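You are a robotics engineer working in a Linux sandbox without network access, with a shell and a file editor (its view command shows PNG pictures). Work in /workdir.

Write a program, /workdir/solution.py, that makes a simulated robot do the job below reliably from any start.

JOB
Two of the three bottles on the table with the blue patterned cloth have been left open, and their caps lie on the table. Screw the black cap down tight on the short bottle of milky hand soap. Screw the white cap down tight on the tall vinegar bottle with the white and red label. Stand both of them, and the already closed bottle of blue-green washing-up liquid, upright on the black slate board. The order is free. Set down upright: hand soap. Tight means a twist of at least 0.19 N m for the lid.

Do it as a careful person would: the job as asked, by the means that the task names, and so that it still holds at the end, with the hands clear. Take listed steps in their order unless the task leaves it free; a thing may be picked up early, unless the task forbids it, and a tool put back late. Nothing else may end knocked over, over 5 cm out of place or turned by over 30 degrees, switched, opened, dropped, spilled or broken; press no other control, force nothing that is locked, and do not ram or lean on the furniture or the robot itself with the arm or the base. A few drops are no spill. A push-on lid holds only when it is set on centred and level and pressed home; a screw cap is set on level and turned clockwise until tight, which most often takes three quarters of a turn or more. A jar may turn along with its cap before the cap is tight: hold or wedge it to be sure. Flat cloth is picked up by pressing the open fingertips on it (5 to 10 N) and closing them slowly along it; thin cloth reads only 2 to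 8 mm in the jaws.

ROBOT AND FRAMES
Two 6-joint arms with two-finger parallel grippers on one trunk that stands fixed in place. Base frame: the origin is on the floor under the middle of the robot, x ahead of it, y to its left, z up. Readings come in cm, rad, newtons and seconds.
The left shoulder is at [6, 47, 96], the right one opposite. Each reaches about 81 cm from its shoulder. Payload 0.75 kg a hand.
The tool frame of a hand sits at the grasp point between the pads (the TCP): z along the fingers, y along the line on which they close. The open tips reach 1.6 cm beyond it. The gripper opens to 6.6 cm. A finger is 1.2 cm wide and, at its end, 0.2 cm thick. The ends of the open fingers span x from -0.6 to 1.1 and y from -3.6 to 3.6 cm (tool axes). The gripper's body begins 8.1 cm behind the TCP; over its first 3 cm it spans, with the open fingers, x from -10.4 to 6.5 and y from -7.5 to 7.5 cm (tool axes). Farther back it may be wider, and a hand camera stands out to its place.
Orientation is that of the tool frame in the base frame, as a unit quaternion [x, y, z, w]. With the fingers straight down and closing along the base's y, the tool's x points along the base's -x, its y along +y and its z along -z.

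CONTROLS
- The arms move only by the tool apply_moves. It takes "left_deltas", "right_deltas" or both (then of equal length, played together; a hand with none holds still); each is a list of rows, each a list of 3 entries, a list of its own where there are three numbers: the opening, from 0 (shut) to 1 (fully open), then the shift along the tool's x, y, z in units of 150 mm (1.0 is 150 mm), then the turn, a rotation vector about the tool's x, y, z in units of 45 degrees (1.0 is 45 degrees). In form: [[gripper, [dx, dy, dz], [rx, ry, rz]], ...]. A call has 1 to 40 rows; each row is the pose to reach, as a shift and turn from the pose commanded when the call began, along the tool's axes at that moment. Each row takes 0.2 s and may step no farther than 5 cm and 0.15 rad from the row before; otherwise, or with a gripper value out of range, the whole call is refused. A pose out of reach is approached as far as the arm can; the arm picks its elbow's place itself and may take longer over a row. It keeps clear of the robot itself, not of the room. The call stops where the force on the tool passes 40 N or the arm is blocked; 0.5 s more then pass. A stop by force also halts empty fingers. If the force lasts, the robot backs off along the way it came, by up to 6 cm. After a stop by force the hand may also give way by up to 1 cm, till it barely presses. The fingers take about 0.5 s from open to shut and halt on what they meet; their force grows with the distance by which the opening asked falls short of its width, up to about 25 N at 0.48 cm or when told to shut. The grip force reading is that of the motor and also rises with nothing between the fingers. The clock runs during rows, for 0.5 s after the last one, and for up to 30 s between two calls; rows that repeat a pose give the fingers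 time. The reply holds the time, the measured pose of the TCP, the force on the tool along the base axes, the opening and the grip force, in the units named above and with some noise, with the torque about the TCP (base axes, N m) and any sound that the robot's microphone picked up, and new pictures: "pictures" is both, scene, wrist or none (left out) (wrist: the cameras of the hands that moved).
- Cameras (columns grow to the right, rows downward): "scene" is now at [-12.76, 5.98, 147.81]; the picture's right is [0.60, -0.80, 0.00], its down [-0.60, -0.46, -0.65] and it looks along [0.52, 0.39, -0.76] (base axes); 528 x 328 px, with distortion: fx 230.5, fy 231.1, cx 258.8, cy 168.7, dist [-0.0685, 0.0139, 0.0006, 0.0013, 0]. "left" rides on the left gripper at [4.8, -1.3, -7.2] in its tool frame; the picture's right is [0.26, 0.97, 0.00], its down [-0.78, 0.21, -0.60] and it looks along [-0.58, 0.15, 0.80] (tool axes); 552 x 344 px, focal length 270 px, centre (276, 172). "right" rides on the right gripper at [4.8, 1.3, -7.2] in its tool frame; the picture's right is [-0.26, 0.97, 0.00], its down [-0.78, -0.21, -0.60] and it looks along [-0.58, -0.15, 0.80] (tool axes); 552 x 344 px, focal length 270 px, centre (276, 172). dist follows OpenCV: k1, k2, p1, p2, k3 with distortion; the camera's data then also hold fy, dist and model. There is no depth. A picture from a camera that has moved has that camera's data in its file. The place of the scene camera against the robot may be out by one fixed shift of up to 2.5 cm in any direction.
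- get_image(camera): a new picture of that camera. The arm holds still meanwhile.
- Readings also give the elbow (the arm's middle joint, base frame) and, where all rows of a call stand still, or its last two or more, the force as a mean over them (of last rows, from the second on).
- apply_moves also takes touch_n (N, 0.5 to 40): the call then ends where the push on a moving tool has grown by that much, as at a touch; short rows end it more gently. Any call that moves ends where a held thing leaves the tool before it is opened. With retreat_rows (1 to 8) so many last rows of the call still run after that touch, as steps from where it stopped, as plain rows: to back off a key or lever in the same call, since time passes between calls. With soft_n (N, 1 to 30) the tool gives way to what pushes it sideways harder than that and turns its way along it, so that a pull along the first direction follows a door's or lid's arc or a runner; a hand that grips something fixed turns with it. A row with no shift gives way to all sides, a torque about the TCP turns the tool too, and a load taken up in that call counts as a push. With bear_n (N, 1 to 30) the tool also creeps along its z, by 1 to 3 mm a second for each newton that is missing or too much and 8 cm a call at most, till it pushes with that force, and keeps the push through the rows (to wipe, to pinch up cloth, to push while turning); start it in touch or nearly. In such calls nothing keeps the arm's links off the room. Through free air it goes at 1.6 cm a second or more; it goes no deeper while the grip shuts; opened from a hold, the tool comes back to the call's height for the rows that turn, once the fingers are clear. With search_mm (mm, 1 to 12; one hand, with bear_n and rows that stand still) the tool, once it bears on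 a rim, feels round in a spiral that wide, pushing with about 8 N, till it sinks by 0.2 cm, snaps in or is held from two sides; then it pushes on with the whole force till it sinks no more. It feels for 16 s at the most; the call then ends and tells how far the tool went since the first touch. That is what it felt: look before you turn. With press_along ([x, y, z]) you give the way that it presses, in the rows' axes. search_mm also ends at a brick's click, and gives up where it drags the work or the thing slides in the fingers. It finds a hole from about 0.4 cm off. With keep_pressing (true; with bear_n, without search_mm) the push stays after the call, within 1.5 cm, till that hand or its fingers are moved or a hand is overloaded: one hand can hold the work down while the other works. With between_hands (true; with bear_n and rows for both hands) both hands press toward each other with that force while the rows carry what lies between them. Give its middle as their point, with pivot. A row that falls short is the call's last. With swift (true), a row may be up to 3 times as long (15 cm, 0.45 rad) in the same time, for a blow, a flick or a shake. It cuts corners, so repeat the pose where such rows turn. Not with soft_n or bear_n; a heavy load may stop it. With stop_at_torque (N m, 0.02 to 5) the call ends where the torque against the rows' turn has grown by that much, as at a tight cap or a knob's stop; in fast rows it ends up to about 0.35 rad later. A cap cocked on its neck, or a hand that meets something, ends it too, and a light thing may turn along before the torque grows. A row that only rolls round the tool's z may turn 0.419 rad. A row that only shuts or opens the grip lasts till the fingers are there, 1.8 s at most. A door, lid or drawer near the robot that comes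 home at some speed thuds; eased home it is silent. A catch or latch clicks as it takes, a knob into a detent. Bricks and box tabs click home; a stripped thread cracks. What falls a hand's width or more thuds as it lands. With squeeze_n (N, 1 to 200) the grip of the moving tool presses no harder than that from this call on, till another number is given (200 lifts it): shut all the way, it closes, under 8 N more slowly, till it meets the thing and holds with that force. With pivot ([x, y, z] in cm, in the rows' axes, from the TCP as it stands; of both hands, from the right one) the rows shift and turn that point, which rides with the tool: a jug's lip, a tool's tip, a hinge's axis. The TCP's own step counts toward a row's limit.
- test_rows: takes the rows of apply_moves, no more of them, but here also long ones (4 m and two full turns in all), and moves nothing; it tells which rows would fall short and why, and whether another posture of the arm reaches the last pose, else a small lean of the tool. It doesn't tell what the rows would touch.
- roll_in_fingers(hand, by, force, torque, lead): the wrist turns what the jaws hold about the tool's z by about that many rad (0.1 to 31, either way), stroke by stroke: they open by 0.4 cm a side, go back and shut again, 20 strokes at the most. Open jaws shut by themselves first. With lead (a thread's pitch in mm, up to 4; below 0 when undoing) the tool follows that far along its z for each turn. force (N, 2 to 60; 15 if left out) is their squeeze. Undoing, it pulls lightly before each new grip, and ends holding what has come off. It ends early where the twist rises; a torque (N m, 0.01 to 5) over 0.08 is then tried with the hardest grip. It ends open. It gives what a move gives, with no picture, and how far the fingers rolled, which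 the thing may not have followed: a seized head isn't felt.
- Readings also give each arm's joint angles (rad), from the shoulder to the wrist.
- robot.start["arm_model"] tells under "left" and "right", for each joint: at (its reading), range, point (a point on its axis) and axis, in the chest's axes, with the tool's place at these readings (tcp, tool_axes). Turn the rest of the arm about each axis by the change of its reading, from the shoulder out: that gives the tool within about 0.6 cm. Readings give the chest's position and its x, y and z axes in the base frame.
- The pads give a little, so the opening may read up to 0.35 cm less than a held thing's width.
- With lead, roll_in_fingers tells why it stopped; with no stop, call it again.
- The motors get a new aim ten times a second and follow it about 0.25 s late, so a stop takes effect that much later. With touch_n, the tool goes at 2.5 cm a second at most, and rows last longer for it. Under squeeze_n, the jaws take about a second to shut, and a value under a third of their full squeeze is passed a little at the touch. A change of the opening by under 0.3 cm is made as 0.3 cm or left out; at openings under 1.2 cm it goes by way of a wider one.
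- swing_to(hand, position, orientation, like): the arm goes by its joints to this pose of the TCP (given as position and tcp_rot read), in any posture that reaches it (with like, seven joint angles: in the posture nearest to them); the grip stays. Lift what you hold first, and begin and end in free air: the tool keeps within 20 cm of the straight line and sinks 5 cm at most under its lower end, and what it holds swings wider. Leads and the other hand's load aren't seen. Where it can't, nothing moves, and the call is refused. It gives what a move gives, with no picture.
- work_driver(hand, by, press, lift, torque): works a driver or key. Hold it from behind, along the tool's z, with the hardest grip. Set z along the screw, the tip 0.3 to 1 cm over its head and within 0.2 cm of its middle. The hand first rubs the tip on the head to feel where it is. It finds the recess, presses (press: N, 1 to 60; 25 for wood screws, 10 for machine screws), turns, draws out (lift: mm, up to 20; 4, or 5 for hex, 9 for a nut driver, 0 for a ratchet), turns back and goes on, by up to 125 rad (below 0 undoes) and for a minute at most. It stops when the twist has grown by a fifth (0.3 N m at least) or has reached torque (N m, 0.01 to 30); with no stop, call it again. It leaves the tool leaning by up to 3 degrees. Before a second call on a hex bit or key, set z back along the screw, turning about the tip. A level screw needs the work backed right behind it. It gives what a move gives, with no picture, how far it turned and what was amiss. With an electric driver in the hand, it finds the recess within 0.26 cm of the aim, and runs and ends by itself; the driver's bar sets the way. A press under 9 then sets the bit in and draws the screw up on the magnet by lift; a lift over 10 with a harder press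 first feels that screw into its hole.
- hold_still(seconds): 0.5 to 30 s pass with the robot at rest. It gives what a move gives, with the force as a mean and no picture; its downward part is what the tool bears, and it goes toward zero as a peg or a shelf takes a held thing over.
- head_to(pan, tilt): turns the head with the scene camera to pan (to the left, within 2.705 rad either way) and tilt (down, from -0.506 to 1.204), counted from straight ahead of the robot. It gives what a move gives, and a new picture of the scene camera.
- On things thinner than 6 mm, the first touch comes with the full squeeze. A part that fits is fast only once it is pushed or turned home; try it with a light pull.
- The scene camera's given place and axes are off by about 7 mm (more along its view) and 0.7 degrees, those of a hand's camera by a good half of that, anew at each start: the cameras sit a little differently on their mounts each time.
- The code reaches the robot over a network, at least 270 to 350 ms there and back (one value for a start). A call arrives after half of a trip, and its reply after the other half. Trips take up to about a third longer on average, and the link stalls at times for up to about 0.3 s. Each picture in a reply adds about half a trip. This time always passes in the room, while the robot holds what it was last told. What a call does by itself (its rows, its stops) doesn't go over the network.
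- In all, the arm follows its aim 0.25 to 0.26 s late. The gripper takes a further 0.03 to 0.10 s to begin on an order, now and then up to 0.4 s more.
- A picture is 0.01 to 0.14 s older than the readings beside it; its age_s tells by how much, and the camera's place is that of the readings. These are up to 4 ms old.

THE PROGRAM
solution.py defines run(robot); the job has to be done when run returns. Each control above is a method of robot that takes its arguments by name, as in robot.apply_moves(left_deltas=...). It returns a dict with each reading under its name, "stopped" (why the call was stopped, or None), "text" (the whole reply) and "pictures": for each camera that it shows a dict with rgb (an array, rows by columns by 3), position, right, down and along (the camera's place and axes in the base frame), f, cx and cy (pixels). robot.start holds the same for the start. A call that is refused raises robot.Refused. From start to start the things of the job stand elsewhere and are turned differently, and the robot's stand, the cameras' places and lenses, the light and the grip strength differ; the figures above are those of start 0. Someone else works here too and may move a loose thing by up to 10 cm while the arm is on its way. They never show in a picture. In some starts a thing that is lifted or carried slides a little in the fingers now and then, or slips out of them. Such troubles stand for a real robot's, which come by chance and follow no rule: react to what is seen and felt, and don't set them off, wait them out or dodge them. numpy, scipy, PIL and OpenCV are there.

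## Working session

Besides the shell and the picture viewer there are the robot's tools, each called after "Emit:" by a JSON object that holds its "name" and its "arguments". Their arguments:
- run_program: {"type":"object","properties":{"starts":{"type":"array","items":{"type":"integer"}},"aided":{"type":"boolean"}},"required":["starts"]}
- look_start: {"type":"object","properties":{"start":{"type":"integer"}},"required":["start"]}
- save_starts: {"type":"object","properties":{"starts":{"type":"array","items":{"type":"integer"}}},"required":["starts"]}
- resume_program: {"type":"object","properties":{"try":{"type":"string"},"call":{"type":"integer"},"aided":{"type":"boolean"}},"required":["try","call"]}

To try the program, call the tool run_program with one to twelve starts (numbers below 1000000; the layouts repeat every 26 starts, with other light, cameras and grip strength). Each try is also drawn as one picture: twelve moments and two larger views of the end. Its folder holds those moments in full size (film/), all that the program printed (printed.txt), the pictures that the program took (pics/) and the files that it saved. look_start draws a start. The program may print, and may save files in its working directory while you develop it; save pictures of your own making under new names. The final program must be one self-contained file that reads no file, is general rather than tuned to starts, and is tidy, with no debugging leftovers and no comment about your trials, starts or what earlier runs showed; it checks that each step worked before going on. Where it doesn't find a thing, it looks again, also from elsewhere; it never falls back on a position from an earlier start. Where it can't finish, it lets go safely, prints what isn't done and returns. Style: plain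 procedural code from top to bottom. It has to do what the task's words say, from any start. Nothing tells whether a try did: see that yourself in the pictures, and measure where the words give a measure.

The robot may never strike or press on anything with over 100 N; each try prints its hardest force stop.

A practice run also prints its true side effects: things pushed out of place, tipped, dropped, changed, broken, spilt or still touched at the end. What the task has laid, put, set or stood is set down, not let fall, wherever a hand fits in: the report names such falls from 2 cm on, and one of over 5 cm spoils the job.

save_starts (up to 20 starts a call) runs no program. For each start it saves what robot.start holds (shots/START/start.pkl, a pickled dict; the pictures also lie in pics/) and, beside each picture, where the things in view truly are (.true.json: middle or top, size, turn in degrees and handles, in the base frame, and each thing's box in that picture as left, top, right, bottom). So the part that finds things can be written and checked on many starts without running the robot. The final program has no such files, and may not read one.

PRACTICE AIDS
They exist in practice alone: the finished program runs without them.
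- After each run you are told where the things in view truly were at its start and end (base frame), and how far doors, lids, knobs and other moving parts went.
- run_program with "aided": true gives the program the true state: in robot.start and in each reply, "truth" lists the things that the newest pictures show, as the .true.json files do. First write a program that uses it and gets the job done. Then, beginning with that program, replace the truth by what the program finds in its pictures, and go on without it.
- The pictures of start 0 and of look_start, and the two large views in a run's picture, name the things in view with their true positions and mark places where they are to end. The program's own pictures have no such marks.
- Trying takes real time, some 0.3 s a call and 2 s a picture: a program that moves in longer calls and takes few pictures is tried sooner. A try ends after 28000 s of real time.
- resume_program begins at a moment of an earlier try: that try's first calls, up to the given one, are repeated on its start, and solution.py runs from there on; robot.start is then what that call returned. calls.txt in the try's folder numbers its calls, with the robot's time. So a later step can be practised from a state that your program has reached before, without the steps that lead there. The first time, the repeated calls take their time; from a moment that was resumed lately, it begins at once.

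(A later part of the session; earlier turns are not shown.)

```bash
cd /workdir; cat > summ.py <<'E'
import pickle, json, numpy as np
for i in range(40):
    s=pickle.load(open(f'shots/{i}/start.pkl','rb'))
    th={}
    for c in ['scene','left','right']:
        for t in json.load(open(f'shots/{i}/pics/000_{c}.true.json'))['things']:
            th[(t['name'],tuple(t['centre']))]=t
    print(i,'L',s['left_position'],'R',s['right_position'],'head',s['head pan, tilt'],'chest',s['chest position'])
    for k,t in sorted(th.items()):
        print('    ',t['name'][:14].ljust(14),t['centre'],t['size'],t['yaw'],t['foot_top_z'])
E
python3 summ.py
```

```text
0 L [30.33, 33.45, 116.36] R [30.03, -47.0, 115.84] head [0.646, 0.859] chest [-0.01, 0.0, 96.01]
     hand soap bott [42.0, 34.0, 82.8] [6.4, 6.4, 15.8] 0.0 [74.9, 90.7]
     lid            [30.8, 18.3, 94.2] [3.0, 3.0, 1.6] 74.0 [93.4, 95.0]
     lid            [32.0, 37.0, 75.7] [3.0, 3.0, 1.6] 0.0 [74.9, 76.5]
     slate board    [67.9, 17.2, 75.8] [33.0, 13.0, 1.8] -170.0 [74.9, 76.7]
     vinegar cleane [45.6, 12.7, 88.3] [5.0, 5.0, 26.8] -153.0 [74.9, 101.7]
     washing-up liq [30.8, 18.3, 84.8] [7.6, 4.5, 19.8] 74.0 [74.9, 94.7]
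1 L [28.62, 4.93, 112.19] R [29.26, -19.91, 112.34] head [-0.468, 0.738] chest [-0.01, -0.01, 96.0]
     hand soap bott [42.0, 4.0, 82.8] [6.4, 6.4, 15.8] 0.0 [74.9, 90.7]
     lid            [32.0, -27.0, 75.7] [3.0, 3.0, 1.6] 0.0 [74.9, 76.5]
     lid            [32.0, 7.0, 75.7] [3.0, 3.0, 1.6] 0.0 [74.9, 76.5]
     lid            [38.5, -7.1, 94.2] [3.0, 3.0, 1.6] -48.0 [93.4, 95.0]
     slate board    [64.0, -10.0, 75.8] [33.0, 13.0, 1.8] 0.0 [74.9, 76.7]
     vinegar cleane [31.3, -17.6, 88.3] [5.0, 5.0, 26.8] 119.0 [74.9, 101.7]
     washing-up liq [38.5, -7.1, 84.8] [7.6, 4.5, 19.8] -48.0 [74.9, 94.7]
2 L [31.92, 27.11, 112.47] R [30.1, -47.05, 115.8] head [0.134, 0.782] chest [0.01, -0.01, 95.99]
     hand soap bott [42.0, 24.0, 82.8] [6.4, 6.4, 15.8] 0.0 [74.9, 90.7]
     lid            [32.0, 27.0, 75.7] [3.0, 3.0, 1.6] 0.0 [74.9, 76.5]
     lid            [42.8, 6.1, 94.2] [3.0, 3.0, 1.6] -108.0 [93.4, 95.0]
     slate board    [64.0, 10.0, 75.8] [33.0, 13.0, 1.8] 0.0 [74.9, 76.7]
     vinegar cleane [42.0, -4.0, 88.3] [5.0, 5.0, 26.8] 0.0 [74.9, 101.7]
     washing-up liq [42.8, 6.1, 84.8] [7.6, 4.5, 19.8] -108.0 [74.9, 94.7]
3 L [28.09, 21.66, 112.48] R [28.53, -5.59, 112.28] head [0.08, 0.859] chest [-0.0, 0.0, 96.01]
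     hand soap bott [37.0, 24.0, 82.8] [6.4, 6.4, 15.8] 0.0 [74.9, 90.7]
     lid            [27.0, -7.0, 75.7] [3.0, 3.0, 1.6] 0.0 [74.9, 76.5]
     lid            [27.0, 27.0, 75.7] [3.0, 3.0, 1.6] 0.0 [74.9, 76.5]
     lid            [30.1, 12.0, 94.2] [3.0, 3.0, 1.6] 43.0 [93.4, 95.0]
     slate board    [62.7, 8.7, 75.8] [33.0, 13.0, 1.8] 7.0 [74.9, 76.7]
     vinegar cleane [29.9, 0.1, 88.3] [5.0, 5.0, 26.8] 114.0 [74.9, 101.7]
     washing-up liq [30.1, 12.0, 84.8] [7.6, 4.5, 19.8] 43.0 [74.9, 94.7]
4 L [30.45, 18.11, 112.36] R [27.94, -7.92, 112.31] head [0.183, 1.031] chest [-0.02, 0.01, 96.01]
     hand soap bott [37.0, 19.0, 82.8] [6.4, 6.4, 15.8] 0.0 [74.9, 90.7]
     lid            [27.0, -12.0, 75.7] [3.0, 3.0, 1.6] 0.0 [74.9, 76.5]
     lid            [27.0, 22.0, 75.7] [3.0, 3.0, 1.6] 0.0 [74.9, 76.5]
     lid            [27.8, -3.7, 94.2] [3.0, 3.0, 1.6] -110.0 [93.4, 95.0]
     slate board    [58.5, 4.8, 75.8] [33.0, 13.0, 1.8] -178.0 [74.9, 76.7]
     vinegar cleane [37.0, -9.0, 88.3] [5.0, 5.0, 26.8] 0.0 [74.9, 101.7]
     washing-up liq [27.8, -3.7, 84.8] [7.6, 4.5, 19.8] -110.0 [74.9, 94.7]
5 L [31.07, 17.06, 112.29] R [27.63, -8.85, 112.26] head [0.318, 0.908] chest [-0.01, 0.0, 96.01]
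     hand soap bott [42.0, 14.0, 82.8] [6.4, 6.4, 15.8] 0.0 [74.9, 90.7]
     lid            [30.9, -5.0, 94.2] [3.0, 3.0, 1.6] 122.0 [93.4, 95.0]
     lid            [32.0, -17.0, 75.7] [3.0, 3.0, 1.6] 0.0 [74.9, 76.5]
     lid            [32.0, 17.0, 75.7] [3.0, 3.0, 1.6] 0.0 [74.9, 76.5]
     slate board    [62.3, -5.2, 75.8] [33.0, 13.0, 1.8] -179.0 [74.9, 76.7]
     vinegar cleane [40.3, -6.9, 88.3] [5.0, 5.0, 26.8] -78.0 [74.9, 101.7]
     washing-up liq [30.9, -5.0, 84.8] [7.6, 4.5, 19.8] 122.0 [74.9, 94.7]
6 L [39.67, 46.92, 112.07] R [30.16, -18.7, 112.34] head [-0.082, 0.789] chest [-0.01, -0.01, 96.01]
     hand soap bott [42.0, 4.0, 82.8] [6.4, 6.4, 15.8] 0.0 [74.9, 90.7]
     lid            [32.0, -27.0, 75.7] [3.0, 3.0, 1.6] 0.0 [74.9, 76.5]
     lid            [32.0, 7.0, 75.7] [3.0, 3.0, 1.6] 0.0 [74.9, 76.5]
     lid            [33.1, -16.2, 94.2] [3.0, 3.0, 1.6] -87.0 [93.4, 95.0]
     slate board    [63.4, -12.4, 75.8] [33.0, 13.0, 1.8] 1.0 [74.9, 76.7]
     vinegar cleane [42.0, -24.0, 88.3] [5.0, 5.0, 26.8] 0.0 [74.9, 101.7]
     washing-up liq [33.1, -16.2, 84.8] [7.6, 4.5, 19.8] -87.0 [74.9, 94.7]
7 L [26.87, 11.11, 112.31] R [27.82, -8.38, 112.25] head [0.099, 0.915] chest [-0.0, 0.01, 95.99]
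     hand soap bott [42.0, 14.0, 82.8] [6.4, 6.4, 15.8] 0.0 [74.9, 90.7]
     lid            [28.1, 2.5, 94.2] [3.0, 3.0, 1.6] -65.0 [93.4, 95.0]
     lid            [32.0, -17.0, 75.7] [3.0, 3.0, 1.6] 0.0 [74.9, 76.5]
     lid            [32.0, 17.0, 75.7] [3.0, 3.0, 1.6] 0.0 [74.9, 76.5]
     slate board    [60.7, -2.9, 75.8] [33.0, 13.0, 1.8] 171.0 [74.9, 76.7]
     vinegar cleane [32.2, -7.1, 88.3] [5.0, 5.0, 26.8] 53.0 [74.9, 101.7]
     washing-up liq [28.1, 2.5, 84.8] [7.6, 4.5, 19.8] -65.0 [74.9, 94.7]
8 L [31.06, 32.98, 114.59] R [30.07, -47.02, 115.83] head [0.445, 1.023] chest [-0.0, 0.0, 95.99]
     hand soap bott [37.0, 29.0, 82.8] [6.4, 6.4, 15.8] 0.0 [74.9, 90.7]
     lid            [27.0, 32.0, 75.7] [3.0, 3.0, 1.6] 0.0 [74.9, 76.5]
     lid            [39.2, 15.2, 94.2] [3.0, 3.0, 1.6] -70.0 [93.4, 95.0]
     slate board    [63.8, 12.6, 75.8] [33.0, 13.0, 1.8] -174.0 [74.9, 76.7]
     vinegar cleane [28.9, 3.4, 88.3] [5.0, 5.0, 26.8] -179.0 [74.9, 101.7]
     washing-up liq [39.2, 15.2, 84.8] [7.6, 4.5, 19.8] -70.0 [74.9, 94.7]
9 L [28.2, 21.51, 112.46] R [27.7, -8.58, 112.22] head [0.106, 0.737] chest [-0.0, 0.01, 95.99]
     hand soap bott [37.0, 19.0, 82.8] [6.4, 6.4, 15.8] 0.0 [74.9, 90.7]
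     lid            [27.0, -12.0, 75.7] [3.0, 3.0, 1.6] 0.0 [74.9, 76.5]
     lid            [27.0, 22.0, 75.7] [3.0, 3.0, 1.6] 0.0 [74.9, 76.5]
     lid            [36.2, 6.2, 94.2] [3.0, 3.0, 1.6] 157.0 [93.4, 95.0]
     slate board    [59.0, 5.0, 75.8] [33.0, 13.0, 1.8] 0.0 [74.9, 76.7]
     vinegar cleane [32.8, -2.9, 88.3] [5.0, 5.0, 26.8] -99.0 [74.9, 101.7]
     washing-up liq [36.2, 6.2, 84.8] [7.6, 4.5, 19.8] 157.0 [74.9, 94.7]
10 L [31.33, 27.78, 116.31] R [30.06, -46.98, 115.79] head [0.304, 0.803] chest [0.01, 0.01, 96.01]
     hand soap bott [42.0, 24.0, 82.8] [6.4, 6.4, 15.8] 0.0 [74.9, 90.7]
     lid            [32.0, 11.3, 94.2] [3.0, 3.0, 1.6] -26.0 [93.4, 95.0]
     lid            [32.0, 27.0, 75.7] [3.0, 3.0, 1.6] 0.0 [74.9, 76.5]
     slate board    [64.7, 9.2, 75.8] [33.0, 13.0, 1.8] 179.0 [74.9, 76.7]
     vinegar cleane [36.2, 2.7, 88.3] [5.0, 5.0, 26.8] 67.0 [74.9, 101.7]
     washing-up liq [32.0, 11.3, 84.8] [7.6, 4.5, 19.8] -26.0 [74.9, 94.7]
11 L [30.65, 17.72, 115.25] R [26.96, -10.79, 115.02] head [-0.274, 0.927] chest [-0.01, 0.01, 96.01]
     hand soap bott [37.0, 14.0, 82.8] [6.4, 6.4, 15.8] 0.0 [74.9, 90.7]
     lid            [27.0, -17.0, 75.7] [3.0, 3.0, 1.6] 0.0 [74.9, 76.5]
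     lid            [27.0, 17.0, 75.7] [3.0, 3.0, 1.6] 0.0 [74.9, 76.5]
     lid            [36.6, 1.7, 94.2] [3.0, 3.0, 1.6] -33.0 [93.4, 95.0]
     slate board    [59.0, 0.0, 75.8] [33.0, 13.0, 1.8] 0.0 [74.9, 76.7]
     vinegar cleane [28.0, -6.6, 88.3] [5.0, 5.0, 26.8] 179.0 [74.9, 101.7]
     washing-up liq [36.6, 1.7, 84.8] [7.6, 4.5, 19.8] -33.0 [74.9, 94.7]
12 L [28.09, 7.32, 112.28] R [29.76, -19.27, 112.35] head [-0.173, 0.96] chest [-0.0, 0.02, 95.99]
     hand soap bott [42.0, 4.0, 82.8] [6.4, 6.4, 15.8] 0.0 [74.9, 90.7]
     lid            [32.0, -27.0, 75.7] [3.0, 3.0, 1.6] 0.0 [74.9, 76.5]
     lid            [32.0, 7.0, 75.7] [3.0, 3.0, 1.6] 0.0 [74.9, 76.5]
     lid            [42.0, -7.9, 94.2] [3.0, 3.0, 1.6] -129.0 [93.4, 95.0]
     slate board    [64.0, -10.0, 75.8] [33.0, 13.0, 1.8] 0.0 [74.9, 76.7]
     vinegar cleane [31.6, -18.1, 88.3] [5.0, 5.0, 26.8] 143.0 [74.9, 101.7]
     washing-up liq [42.0, -7.9, 84.8] [7.6, 4.5, 19.8] -129.0 [74.9, 94.7]
13 L [26.44, 12.05, 112.3] R [27.34, -9.77, 112.34] head [-0.298, 1.058] chest [0.0, -0.02, 96.03]
     hand soap bott [37.0, 19.0, 82.8] [6.4, 6.4, 15.8] 0.0 [74.9, 90.7]
     lid            [27.0, -12.0, 75.7] [3.0, 3.0, 1.6] 0.0 [74.9, 76.5]
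     lid            [27.0, 22.0, 75.7] [3.0, 3.0, 1.6] 0.0 [74.9, 76.5]
     lid            [33.1, 1.3, 94.2] [3.0, 3.0, 1.6] -49.0 [93.4, 95.0]
     slate board    [59.0, 5.0, 75.8] [33.0, 13.0, 1.8] 0.0 [74.9, 76.7]
     vinegar cleane [37.0, -9.0, 88.3] [5.0, 5.0, 26.8] 0.0 [74.9, 101.7]
     washing-up liq [33.1, 1.3, 84.8] [7.6, 4.5, 19.8] -49.0 [74.9, 94.7]
14 L [30.02, 46.97, 115.81] R [27.75, -22.09, 114.96] head [0.016, 1.009] chest [-0.01, -0.01, 96.01]
     hand soap bott [37.0, -1.0, 82.8] [6.4, 6.4, 15.8] 0.0 [74.9, 90.7]
     lid            [27.0, -32.0, 75.7] [3.0, 3.0, 1.6] 0.0 [74.9, 76.5]
     lid            [36.8, -16.8, 94.2] [3.0, 3.0, 1.6] 103.0 [93.4, 95.0]
     slate board    [66.0, -17.2, 75.8] [33.0, 13.0, 1.8] 4.0 [74.9, 76.7]
     vinegar cleane [37.0, -29.0, 88.3] [5.0, 5.0, 26.8] 0.0 [74.9, 101.7]
     washing-up liq [36.8, -16.8, 84.8] [7.6, 4.5, 19.8] 103.0 [74.9, 94.7]
15 L [25.8, 13.35, 112.36] R [27.62, -8.92, 112.25] head [0.072, 0.864] chest [-0.0, -0.02, 96.0]
     hand soap bott [37.0, 24.0, 82.8] [6.4, 6.4, 15.8] 0.0 [74.9, 90.7]
     lid            [27.0, -7.0, 75.7] [3.0, 3.0, 1.6] 0.0 [74.9, 76.5]
     lid            [27.0, 27.0, 75.7] [3.0, 3.0, 1.6] 0.0 [74.9, 76.5]
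     lid            [29.2, 10.3, 94.2] [3.0, 3.0, 1.6] -163.0 [93.4, 95.0]
     slate board    [62.8, 6.6, 75.8] [33.0, 13.0, 1.8] 1.0 [74.9, 76.7]
     vinegar cleane [30.0, -13.1, 88.3] [5.0, 5.0, 26.8] 72.0 [74.9, 101.7]
     washing-up liq [29.2, 10.3, 84.8] [7.6, 4.5, 19.8] -163.0 [74.9, 94.7]
16 L [29.62, 19.46, 112.36] R [27.86, -8.28, 112.23] head [-0.065, 0.881] chest [-0.01, 0.0, 95.99]
     hand soap bott [37.0, 19.0, 82.8] [6.4, 6.4, 15.8] 0.0 [74.9, 90.7]
     lid            [27.0, -12.0, 75.7] [3.0, 3.0, 1.6] 0.0 [74.9, 76.5]
     lid            [27.0, 22.0, 75.7] [3.0, 3.0, 1.6] 0.0 [74.9, 76.5]
     lid            [37.3, 7.3, 94.2] [3.0, 3.0, 1.6] -84.0 [93.4, 95.0]
     slate board    [59.0, 5.0, 75.8] [33.0, 13.0, 1.8] 0.0 [74.9, 76.7]
     vinegar cleane [32.8, -1.7, 88.3] [5.0, 5.0, 26.8] 14.0 [74.9, 101.7]
     washing-up liq [37.3, 7.3, 84.8] [7.6, 4.5, 19.8] -84.0 [74.9, 94.7]
17 L [25.96, 12.93, 112.3] R [27.63, -8.88, 112.25] head [-0.117, 0.981] chest [0.02, 0.02, 96.0]
     hand soap bott [37.0, 14.0, 82.8] [6.4, 6.4, 15.8] 0.0 [74.9, 90.7]
     lid            [27.0, -17.0, 75.7] [3.0, 3.0, 1.6] 0.0 [74.9, 76.5]
     lid            [27.0, 17.0, 75.7] [3.0, 3.0, 1.6] 0.0 [74.9, 76.5]
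     lid            [37.2, 0.5, 94.2] [3.0, 3.0, 1.6] -95.0 [93.4, 95.0]
     slate board    [59.0, 0.0, 75.8] [33.0, 13.0, 1.8] 0.0 [74.9, 76.7]
     vinegar cleane [28.5, -7.6, 88.3] [5.0, 5.0, 26.8] -144.0 [74.9, 101.7]
     washing-up liq [37.2, 0.5, 84.8] [7.6, 4.5, 19.8] -95.0 [74.9, 94.7]
18 L [26.87, 10.91, 112.31] R [26.55, -11.75, 112.29] head [0.311, 0.922] chest [0.01, 0.01, 96.02]
     hand soap bott [37.0, 14.0, 82.8] [6.4, 6.4, 15.8] 0.0 [74.9, 90.7]
     lid            [27.0, -17.0, 75.7] [3.0, 3.0, 1.6] 0.0 [74.9, 76.5]
     lid            [27.0, 17.0, 75.7] [3.0, 3.0, 1.6] 0.0 [74.9, 76.5]
     lid            [31.4, 1.9, 94.2] [3.0, 3.0, 1.6] 55.0 [93.4, 95.0]
     slate board    [59.5, -1.5, 75.8] [33.0, 13.0, 1.8] -5.0 [74.9, 76.7]
     vinegar cleane [36.9, -9.0, 88.3] [5.0, 5.0, 26.8] 39.0 [74.9, 101.7]
     washing-up liq [31.4, 1.9, 84.8] [7.6, 4.5, 19.8] 55.0 [74.9, 94.7]
19 L [27.3, 10.06, 112.25] R [26.39, -12.13, 112.32] head [0.222, 0.834] chest [0.0, 0.0, 96.0]
     hand soap bott [37.0, 14.0, 82.8] [6.4, 6.4, 15.8] 0.0 [74.9, 90.7]
     lid            [27.0, -17.0, 75.7] [3.0, 3.0, 1.6] 0.0 [74.9, 76.5]
     lid            [27.0, 17.0, 75.7] [3.0, 3.0, 1.6] 0.0 [74.9, 76.5]
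     lid            [29.3, -3.6, 94.2] [3.0, 3.0, 1.6] 49.0 [93.4, 95.0]
     slate board    [59.0, 0.0, 75.8] [33.0, 13.0, 1.8] 0.0 [74.9, 76.7]
     vinegar cleane [37.0, -14.0, 88.3] [5.0, 5.0, 26.8] 0.0 [74.9, 101.7]
     washing-up liq [29.3, -3.6, 84.8] [7.6, 4.5, 19.8] 49.0 [74.9, 94.7]
20 L [30.06, 46.99, 116.52] R [27.12, -22.85, 116.81] head [-0.429, 0.688] chest [-0.0, 0.02, 96.01]
     hand soap bott [42.0, 4.0, 82.8] [6.4, 6.4, 15.8] 0.0 [74.9, 90.7]
     lid            [32.0, -27.0, 75.7] [3.0, 3.0, 1.6] 0.0 [74.9, 76.5]
     lid            [33.8, -19.2, 94.2] [3.0, 3.0, 1.6] 162.0 [93.4, 95.0]
     slate board    [67.4, -10.6, 75.8] [33.0, 13.0, 1.8] 2.0 [74.9, 76.7]
     vinegar cleane [42.0, -24.0, 88.3] [5.0, 5.0, 26.8] 0.0 [74.9, 101.7]
     washing-up liq [33.8, -19.2, 84.8] [7.6, 4.5, 19.8] 162.0 [74.9, 94.7]
21 L [31.15, 28.0, 116.15] R [30.05, -46.99, 115.79] head [0.281, 0.846] chest [-0.01, -0.02, 96.01]
     hand soap bott [42.0, 24.0, 82.8] [6.4, 6.4, 15.8] 0.0 [74.9, 90.7]
     lid            [30.0, 8.6, 94.2] [3.0, 3.0, 1.6] -159.0 [93.4, 95.0]
     lid            [32.0, 27.0, 75.7] [3.0, 3.0, 1.6] 0.0 [74.9, 76.5]
     slate board    [63.0, 9.4, 75.8] [33.0, 13.0, 1.8] -176.0 [74.9, 76.7]
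     vinegar cleane [34.5, 0.6, 88.3] [5.0, 5.0, 26.8] -112.0 [74.9, 101.7]
     washing-up liq [30.0, 8.6, 84.8] [7.6, 4.5, 19.8] -159.0 [74.9, 94.7]
22 L [32.74, 26.08, 112.39] R [30.06, -46.97, 115.86] head [0.321, 0.885] chest [-0.02, 0.0, 96.0]
     hand soap bott [42.0, 24.0, 82.8] [6.4, 6.4, 15.8] 0.0 [74.9, 90.7]
     lid            [32.0, 27.0, 75.7] [3.0, 3.0, 1.6] 0.0 [74.9, 76.5]
     lid            [32.2, 13.6, 94.2] [3.0, 3.0, 1.6] 175.0 [93.4, 95.0]
     slate board    [64.0, 10.0, 75.8] [33.0, 13.0, 1.8] 0.0 [74.9, 76.7]
     vinegar cleane [34.4, -0.7, 88.3] [5.0, 5.0, 26.8] 15.0 [74.9, 101.7]
     washing-up liq [32.2, 13.6, 84.8] [7.6, 4.5, 19.8] 175.0 [74.9, 94.7]
23 L [30.32, 18.48, 112.33] R [28.26, -6.61, 112.16] head [0.063, 1.009] chest [-0.02, -0.03, 96.0]
     hand soap bott [37.0, 19.0, 82.8] [6.4, 6.4, 15.8] 0.0 [74.9, 90.7]
     lid            [27.0, -12.0, 75.7] [3.0, 3.0, 1.6] 0.0 [74.9, 76.5]
     lid            [27.0, 22.0, 75.7] [3.0, 3.0, 1.6] 0.0 [74.9, 76.5]
     lid            [37.2, 0.3, 94.2] [3.0, 3.0, 1.6] 26.0 [93.4, 95.0]
     slate board    [60.4, 1.7, 75.8] [33.0, 13.0, 1.8] 175.0 [74.9, 76.7]
     vinegar cleane [37.0, -9.0, 88.3] [5.0, 5.0, 26.8] 0.0 [74.9, 101.7]
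     washing-up liq [37.2, 0.3, 84.8] [7.6, 4.5, 19.8] 26.0 [74.9, 94.7]
24 L [29.54, 19.58, 112.35] R [28.62, -4.96, 112.26] head [-0.075, 0.89] chest [0.01, 0.02, 95.98]
     hand soap bott [37.0, 19.0, 82.8] [6.4, 6.4, 15.8] 0.0 [74.9, 90.7]
     lid            [27.0, -12.0, 75.7] [3.0, 3.0, 1.6] 0.0 [74.9, 76.5]
     lid            [27.0, 22.0, 75.7] [3.0, 3.0, 1.6] 0.0 [74.9, 76.5]
     lid            [30.6, 6.4, 94.2] [3.0, 3.0, 1.6] -15.0 [93.4, 95.0]
     slate board    [59.0, 5.0, 75.8] [33.0, 13.0, 1.8] 0.0 [74.9, 76.7]
     vinegar cleane [28.6, -6.1, 88.3] [5.0, 5.0, 26.8] 81.0 [74.9, 101.7]
     washing-up liq [30.6, 6.4, 84.8] [7.6, 4.5, 19.8] -15.0 [74.9, 94.7]
25 L [39.67, 47.02, 112.09] R [32.16, -26.82, 112.43] head [0.005, 0.934] chest [0.0, 0.0, 95.99]
     hand soap bott [41.8, -14.3, 82.8] [6.4, 6.4, 15.8] 171.0 [74.9, 90.7]
     lid            [31.6, -19.3, 94.2] [3.0, 3.0, 1.6] 130.0 [93.4, 95.0]
     lid            [37.0, -32.0, 75.7] [3.0, 3.0, 1.6] 0.0 [74.9, 76.5]
     slate board    [68.8, -17.8, 75.8] [33.0, 13.0, 1.8] 173.0 [74.9, 76.7]
     vinegar cleane [45.0, -23.0, 88.3] [5.0, 5.0, 26.8] 98.0 [74.9, 101.7]
     washing-up liq [31.6, -19.3, 84.8] [7.6, 4.5, 19.8] 130.0 [74.9, 94.7]
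26 L [33.42, 43.91, 112.45] R [30.05, -46.99, 115.83] head [0.152, 0.878] chest [-0.0, 0.01, 96.0]
     hand soap bott [42.0, 34.0, 82.8] [6.4, 6.4, 15.8] 0.0 [74.9, 90.7]
     lid            [30.8, 18.3, 94.2] [3.0, 3.0, 1.6] 74.0 [93.4, 95.0]
     lid            [32.0, 37.0, 75.7] [3.0, 3.0, 1.6] 0.0 [74.9, 76.5]
     slate board    [67.9, 17.2, 75.8] [33.0, 13.0, 1.8] -170.0 [74.9, 76.7]
     vinegar cleane [45.6, 12.7, 88.3] [5.0, 5.0, 26.8] -153.0 [74.9, 101.7]
     washing-up liq [30.8, 18.3, 84.8] [7.6, 4.5, 19.8] 74.0 [74.9, 94.7]
27 L [28.01, 7.75, 112.26] R [30.67, -17.69, 115.65] head [-0.195, 0.836] chest [0.0, 0.0, 95.99]
     hand soap bott [42.0, 4.0, 82.8] [6.4, 6.4, 15.8] 0.0 [74.9, 90.7]
     lid            [32.0, -27.0, 75.7] [3.0, 3.0, 1.6] 0.0 [74.9, 76.5]
     lid            [32.0, 7.0, 75.7] [3.0, 3.0, 1.6] 0.0 [74.9, 76.5]
     lid            [38.5, -7.1, 94.2] [3.0, 3.0, 1.6] -48.0 [93.4, 95.0]
     slate board    [64.0, -10.0, 75.8] [33.0, 13.0, 1.8] 0.0 [74.9, 76.7]
     vinegar cleane [31.3, -17.6, 88.3] [5.0, 5.0, 26.8] 119.0 [74.9, 101.7]
     washing-up liq [38.5, -7.1, 84.8] [7.6, 4.5, 19.8] -48.0 [74.9, 94.7]
28 L [28.6, 20.97, 112.43] R [27.95, -7.91, 112.25] head [0.234, 0.946] chest [-0.0, -0.01, 96.0]
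     hand soap bott [42.0, 24.0, 82.8] [6.4, 6.4, 15.8] 0.0 [74.9, 90.7]
     lid            [32.0, -7.0, 75.7] [3.0, 3.0, 1.6] 0.0 [74.9, 76.5]
     lid            [32.0, 27.0, 75.7] [3.0, 3.0, 1.6] 0.0 [74.9, 76.5]
     lid            [42.8, 6.1, 94.2] [3.0, 3.0, 1.6] -108.0 [93.4, 95.0]
     slate board    [64.0, 10.0, 75.8] [33.0, 13.0, 1.8] 0.0 [74.9, 76.7]
     vinegar cleane [42.0, -4.0, 88.3] [5.0, 5.0, 26.8] 0.0 [74.9, 101.7]
     washing-up liq [42.8, 6.1, 84.8] [7.6, 4.5, 19.8] -108.0 [74.9, 94.7]
29 L [28.0, 21.76, 112.46] R [28.4, -6.0, 112.28] head [0.136, 1.016] chest [0.0, 0.0, 95.98]
     hand soap bott [37.0, 24.0, 82.8] [6.4, 6.4, 15.8] 0.0 [74.9, 90.7]
     lid            [27.0, -7.0, 75.7] [3.0, 3.0, 1.6] 0.0 [74.9, 76.5]
     lid            [27.0, 27.0, 75.7] [3.0, 3.0, 1.6] 0.0 [74.9, 76.5]
     lid            [30.1, 12.0, 94.2] [3.0, 3.0, 1.6] 43.0 [93.4, 95.0]
     slate board    [62.7, 8.7, 75.8] [33.0, 13.0, 1.8] 7.0 [74.9, 76.7]
     vinegar cleane [29.9, 0.1, 88.3] [5.0, 5.0, 26.8] 114.0 [74.9, 101.7]
     washing-up liq [30.1, 12.0, 84.8] [7.6, 4.5, 19.8] 43.0 [74.9, 94.7]
30 L [29.85, 19.06, 115.39] R [28.21, -6.71, 112.31] head [0.089, 0.918] chest [0.02, 0.01, 95.99]
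     hand soap bott [37.0, 19.0, 82.8] [6.4, 6.4, 15.8] 0.0 [74.9, 90.7]
     lid            [27.0, -12.0, 75.7] [3.0, 3.0, 1.6] 0.0 [74.9, 76.5]
     lid            [27.0, 22.0, 75.7] [3.0, 3.0, 1.6] 0.0 [74.9, 76.5]
     lid            [27.8, -3.7, 94.2] [3.0, 3.0, 1.6] -110.0 [93.4, 95.0]
     slate board    [58.5, 4.8, 75.8] [33.0, 13.0, 1.8] -178.0 [74.9, 76.7]
     vinegar cleane [37.0, -9.0, 88.3] [5.0, 5.0, 26.8] 0.0 [74.9, 101.7]
     washing-up liq [27.8, -3.7, 84.8] [7.6, 4.5, 19.8] -110.0 [74.9, 94.7]
31 L [27.4, 9.71, 112.23] R [25.85, -13.17, 112.37] head [-0.291, 0.99] chest [-0.01, 0.02, 95.99]
     hand soap bott [42.0, 14.0, 82.8] [6.4, 6.4, 15.8] 0.0 [74.9, 90.7]
     lid            [30.9, -5.0, 94.2] [3.0, 3.0, 1.6] 122.0 [93.4, 95.0]
     lid            [32.0, -17.0, 75.7] [3.0, 3.0, 1.6] 0.0 [74.9, 76.5]
     lid            [32.0, 17.0, 75.7] [3.0, 3.0, 1.6] 0.0 [74.9, 76.5]
     slate board    [62.3, -5.2, 75.8] [33.0, 13.0, 1.8] -179.0 [74.9, 76.7]
     vinegar cleane [40.3, -6.9, 88.3] [5.0, 5.0, 26.8] -78.0 [74.9, 101.7]
     washing-up liq [30.9, -5.0, 84.8] [7.6, 4.5, 19.8] 122.0 [74.9, 94.7]
32 L [39.69, 46.93, 112.08] R [31.62, -27.51, 112.43] head [-0.325, 0.843] chest [0.01, -0.01, 96.0]
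     hand soap bott [42.0, 4.0, 82.8] [6.4, 6.4, 15.8] 0.0 [74.9, 90.7]
     lid            [32.0, -27.0, 75.7] [3.0, 3.0, 1.6] 0.0 [74.9, 76.5]
     lid            [33.1, -16.2, 94.2] [3.0, 3.0, 1.6] -87.0 [93.4, 95.0]
     slate board    [63.4, -12.4, 75.8] [33.0, 13.0, 1.8] 1.0 [74.9, 76.7]
     vinegar cleane [42.0, -24.0, 88.3] [5.0, 5.0, 26.8] 0.0 [74.9, 101.7]
     washing-up liq [33.1, -16.2, 84.8] [7.6, 4.5, 19.8] -87.0 [74.9, 94.7]
33 L [31.2, 16.96, 112.32] R [27.25, -10.08, 112.29] head [0.215, 0.78] chest [-0.01, -0.0, 96.01]
     hand soap bott [42.0, 14.0, 82.8] [6.4, 6.4, 15.8] 0.0 [74.9, 90.7]
     lid            [28.1, 2.5, 94.2] [3.0, 3.0, 1.6] -65.0 [93.4, 95.0]
     lid            [32.0, -17.0, 75.7] [3.0, 3.0, 1.6] 0.0 [74.9, 76.5]
     lid            [32.0, 17.0, 75.7] [3.0, 3.0, 1.6] 0.0 [74.9, 76.5]
     slate board    [60.7, -2.9, 75.8] [33.0, 13.0, 1.8] 171.0 [74.9, 76.7]
     vinegar cleane [32.2, -7.1, 88.3] [5.0, 5.0, 26.8] 53.0 [74.9, 101.7]
     washing-up liq [28.1, 2.5, 84.8] [7.6, 4.5, 19.8] -65.0 [74.9, 94.7]
34 L [31.53, 27.56, 112.4] R [30.05, -47.03, 115.83] head [0.138, 0.86] chest [-0.0, -0.01, 95.99]
     hand soap bott [37.0, 29.0, 82.8] [6.4, 6.4, 15.8] 0.0 [74.9, 90.7]
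     lid            [27.0, 32.0, 75.7] [3.0, 3.0, 1.6] 0.0 [74.9, 76.5]
     lid            [39.2, 15.2, 94.2] [3.0, 3.0, 1.6] -70.0 [93.4, 95.0]
     slate board    [63.8, 12.6, 75.8] [33.0, 13.0, 1.8] -174.0 [74.9, 76.7]
     vinegar cleane [28.9, 3.4, 88.3] [5.0, 5.0, 26.8] -179.0 [74.9, 101.7]
     washing-up liq [39.2, 15.2, 84.8] [7.6, 4.5, 19.8] -70.0 [74.9, 94.7]
35 L [28.87, 20.61, 112.42] R [27.65, -8.78, 112.23] head [0.447, 0.935] chest [-0.01, 0.0, 96.02]
     hand soap bott [37.0, 19.0, 82.8] [6.4, 6.4, 15.8] 0.0 [74.9, 90.7]
     lid            [27.0, -12.0, 75.7] [3.0, 3.0, 1.6] 0.0 [74.9, 76.5]
     lid            [27.0, 22.0, 75.7] [3.0, 3.0, 1.6] 0.0 [74.9, 76.5]
     lid            [36.2, 6.2, 94.2] [3.0, 3.0, 1.6] 157.0 [93.4, 95.0]
     slate board    [59.0, 5.0, 75.8] [33.0, 13.0, 1.8] 0.0 [74.9, 76.7]
     vinegar cleane [32.8, -2.9, 88.3] [5.0, 5.0, 26.8] -99.0 [74.9, 101.7]
     washing-up liq [36.2, 6.2, 84.8] [7.6, 4.5, 19.8] 157.0 [74.9, 94.7]
36 L [32.48, 26.45, 112.4] R [30.08, -46.97, 115.79] head [0.239, 0.817] chest [0.01, 0.02, 96.0]
     hand soap bott [42.0, 24.0, 82.8] [6.4, 6.4, 15.8] 0.0 [74.9, 90.7]
     lid            [32.0, 11.3, 94.2] [3.0, 3.0, 1.6] -26.0 [93.4, 95.0]
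     lid            [32.0, 27.0, 75.7] [3.0, 3.0, 1.6] 0.0 [74.9, 76.5]
     slate board    [64.7, 9.2, 75.8] [33.0, 13.0, 1.8] 179.0 [74.9, 76.7]
     vinegar cleane [36.2, 2.7, 88.3] [5.0, 5.0, 26.8] 67.0 [74.9, 101.7]
     washing-up liq [32.0, 11.3, 84.8] [7.6, 4.5, 19.8] -26.0 [74.9, 94.7]
37 L [25.96, 12.94, 112.29] R [26.78, -11.09, 112.35] head [0.012, 0.852] chest [0.01, 0.01, 95.98]
     hand soap bott [37.0, 14.0, 82.8] [6.4, 6.4, 15.8] 0.0 [74.9, 90.7]
     lid            [27.0, -17.0, 75.7] [3.0, 3.0, 1.6] 0.0 [74.9, 76.5]
     lid            [27.0, 17.0, 75.7] [3.0, 3.0, 1.6] 0.0 [74.9, 76.5]
     lid            [36.6, 1.7, 94.2] [3.0, 3.0, 1.6] -33.0 [93.4, 95.0]
     slate board    [59.0, 0.0, 75.8] [33.0, 13.0, 1.8] 0.0 [74.9, 76.7]
     vinegar cleane [28.0, -6.6, 88.3] [5.0, 5.0, 26.8] 179.0 [74.9, 101.7]
     washing-up liq [36.6, 1.7, 84.8] [7.6, 4.5, 19.8] -33.0 [74.9, 94.7]
38 L [28.23, 6.89, 112.28] R [28.97, -20.46, 112.38] head [-0.054, 0.74] chest [-0.01, 0.01, 95.98]
     hand soap bott [42.0, 4.0, 82.8] [6.4, 6.4, 15.8] 0.0 [74.9, 90.7]
     lid            [32.0, -27.0, 75.7] [3.0, 3.0, 1.6] 0.0 [74.9, 76.5]
     lid            [32.0, 7.0, 75.7] [3.0, 3.0, 1.6] 0.0 [74.9, 76.5]
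     lid            [42.0, -7.9, 94.2] [3.0, 3.0, 1.6] -129.0 [93.4, 95.0]
     slate board    [64.0, -10.0, 75.8] [33.0, 13.0, 1.8] 0.0 [74.9, 76.7]
     vinegar cleane [31.6, -18.1, 88.3] [5.0, 5.0, 26.8] 143.0 [74.9, 101.7]
     washing-up liq [42.0, -7.9, 84.8] [7.6, 4.5, 19.8] -129.0 [74.9, 94.7]
39 L [26.37, 12.17, 112.34] R [28.06, -7.49, 112.28] head [0.236, 0.836] chest [0.01, -0.0, 96.01]
     hand soap bott [37.0, 19.0, 82.8] [6.4, 6.4, 15.8] 0.0 [74.9, 90.7]
     lid            [27.0, -12.0, 75.7] [3.0, 3.0, 1.6] 0.0 [74.9, 76.5]
     lid            [27.0, 22.0, 75.7] [3.0, 3.0, 1.6] 0.0 [74.9, 76.5]
     lid            [33.1, 1.3, 94.2] [3.0, 3.0, 1.6] -49.0 [93.4, 95.0]
     slate board    [59.0, 5.0, 75.8] [33.0, 13.0, 1.8] 0.0 [74.9, 76.7]
     vinegar cleane [37.0, -9.0, 88.3] [5.0, 5.0, 26.8] 0.0 [74.9, 101.7]
     washing-up liq [33.1, 1.3, 84.8] [7.6, 4.5, 19.8] -49.0 [74.9, 94.7]
```

```bash
cd /workdir; cat > mont.py <<'E'
import pickle, numpy as np, cv2
for k in range(3):
    ims=[]
    for i in range(9*k,9*k+9):
        s=pickle.load(open(f'shots/{i}/start.pkl','rb'))
        im=s['pictures']['scene']['rgb'][:,:,::-1].copy()
        cv2.putText(im,str(i),(5,20),0,0.7,(0,255,255),2)
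        ims.append(im)
    cv2.imwrite(f'pics/m{k}.png',np.vstack([np.hstack(ims[j*3:j*3+3]) for j in range(3)]))
E
python3 mont.py
```

```text
(no output)
```

View /workdir/pics/m0.png

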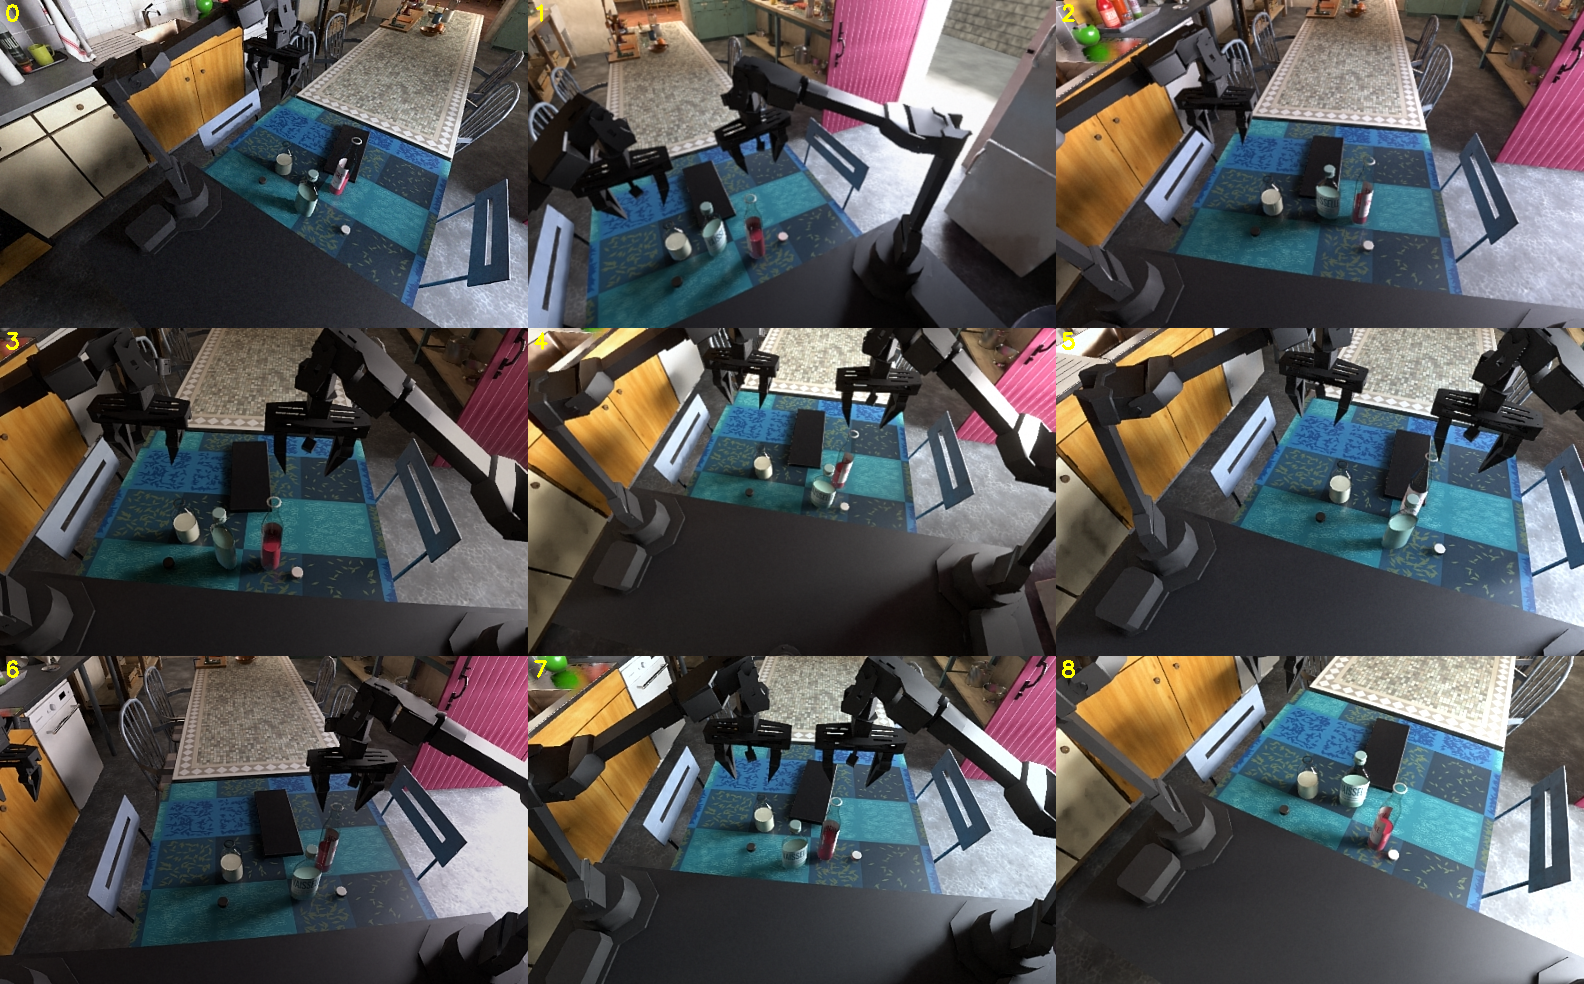

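Emit:
{"name": "look_start", "arguments": {"start": 1}}

```text
time_s: 0.0
left_position: [28.62, 4.93, 112.19]
left_tcp_rot: [0.001, 1.0, 0.007, -0.003]
left_wrist_force: [-0.6, 1.3, -1.4]
left_moment: [-0.01, -0.03, 0.04]
left_finger_gap: 6.6
left_grip_force: 0.1
left_joint angles: [1.077, 0.613, 0.0, 0.435, 0.002, 2.112, 1.075]
left_elbow: [16.5, 27.49, 117.13]
right_position: [29.26, -19.91, 112.34]
right_tcp_rot: [-0.001, 1.0, -0.004, -0.004]
right_wrist_force: [1.0, 1.0, 0.5]
right_moment: [-0.02, 0.01, -0.01]
right_finger_gap: 6.6
right_grip_force: 0.0
right_joint angles: [0.86, 0.023, 0.0, 1.33, 0.002, 1.801, 0.859]
right_elbow: [10.32, -42.01, 125.91]
chest position: [-0.01, -0.01, 96.0]
chest axes: [[1.0, 0.0, 0.0], [0.0, 1.0, 0.0], [0.0, 0.0, 1.0]]
head pan, tilt: [-0.468, 0.738]
pictures: runs/003_start1/pics/000_scene.png, runs/003_start1/pics/000_right.png, runs/003_start1/pics/000_left.png
```

```bash
cd /workdir; cat > mont2.py <<'E'
import pickle, numpy as np, cv2, sys
ims=[]
for i in [1,3,4,9]:
    s=pickle.load(open(f'shots/{i}/start.pkl','rb'))
    r=[]
    for c in ['left','right']:
        im=s['pictures'][c]['rgb'][:,:,::-1].copy()
        im=cv2.resize(im,None,fx=1.4,fy=1.4,interpolation=cv2.INTER_CUBIC)
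        cv2.putText(im,str(i)+c,(5,20),0,0.7,(0,255,255),2)
        r.append(im)
    ims.append(np.hstack(r))
cv2.imwrite('pics/w.png',np.vstack(ims[:3]))
s=pickle.load(open(f'shots/3/start.pkl','rb'))
im=s['pictures']['scene']['rgb'][:,:,::-1][100:280,130:330]
cv2.imwrite('pics/z.png',cv2.resize(im,None,fx=5,fy=5,interpolation=cv2.INTER_CUBIC))
E
python3 mont2.py
```

```text
(no output)
```

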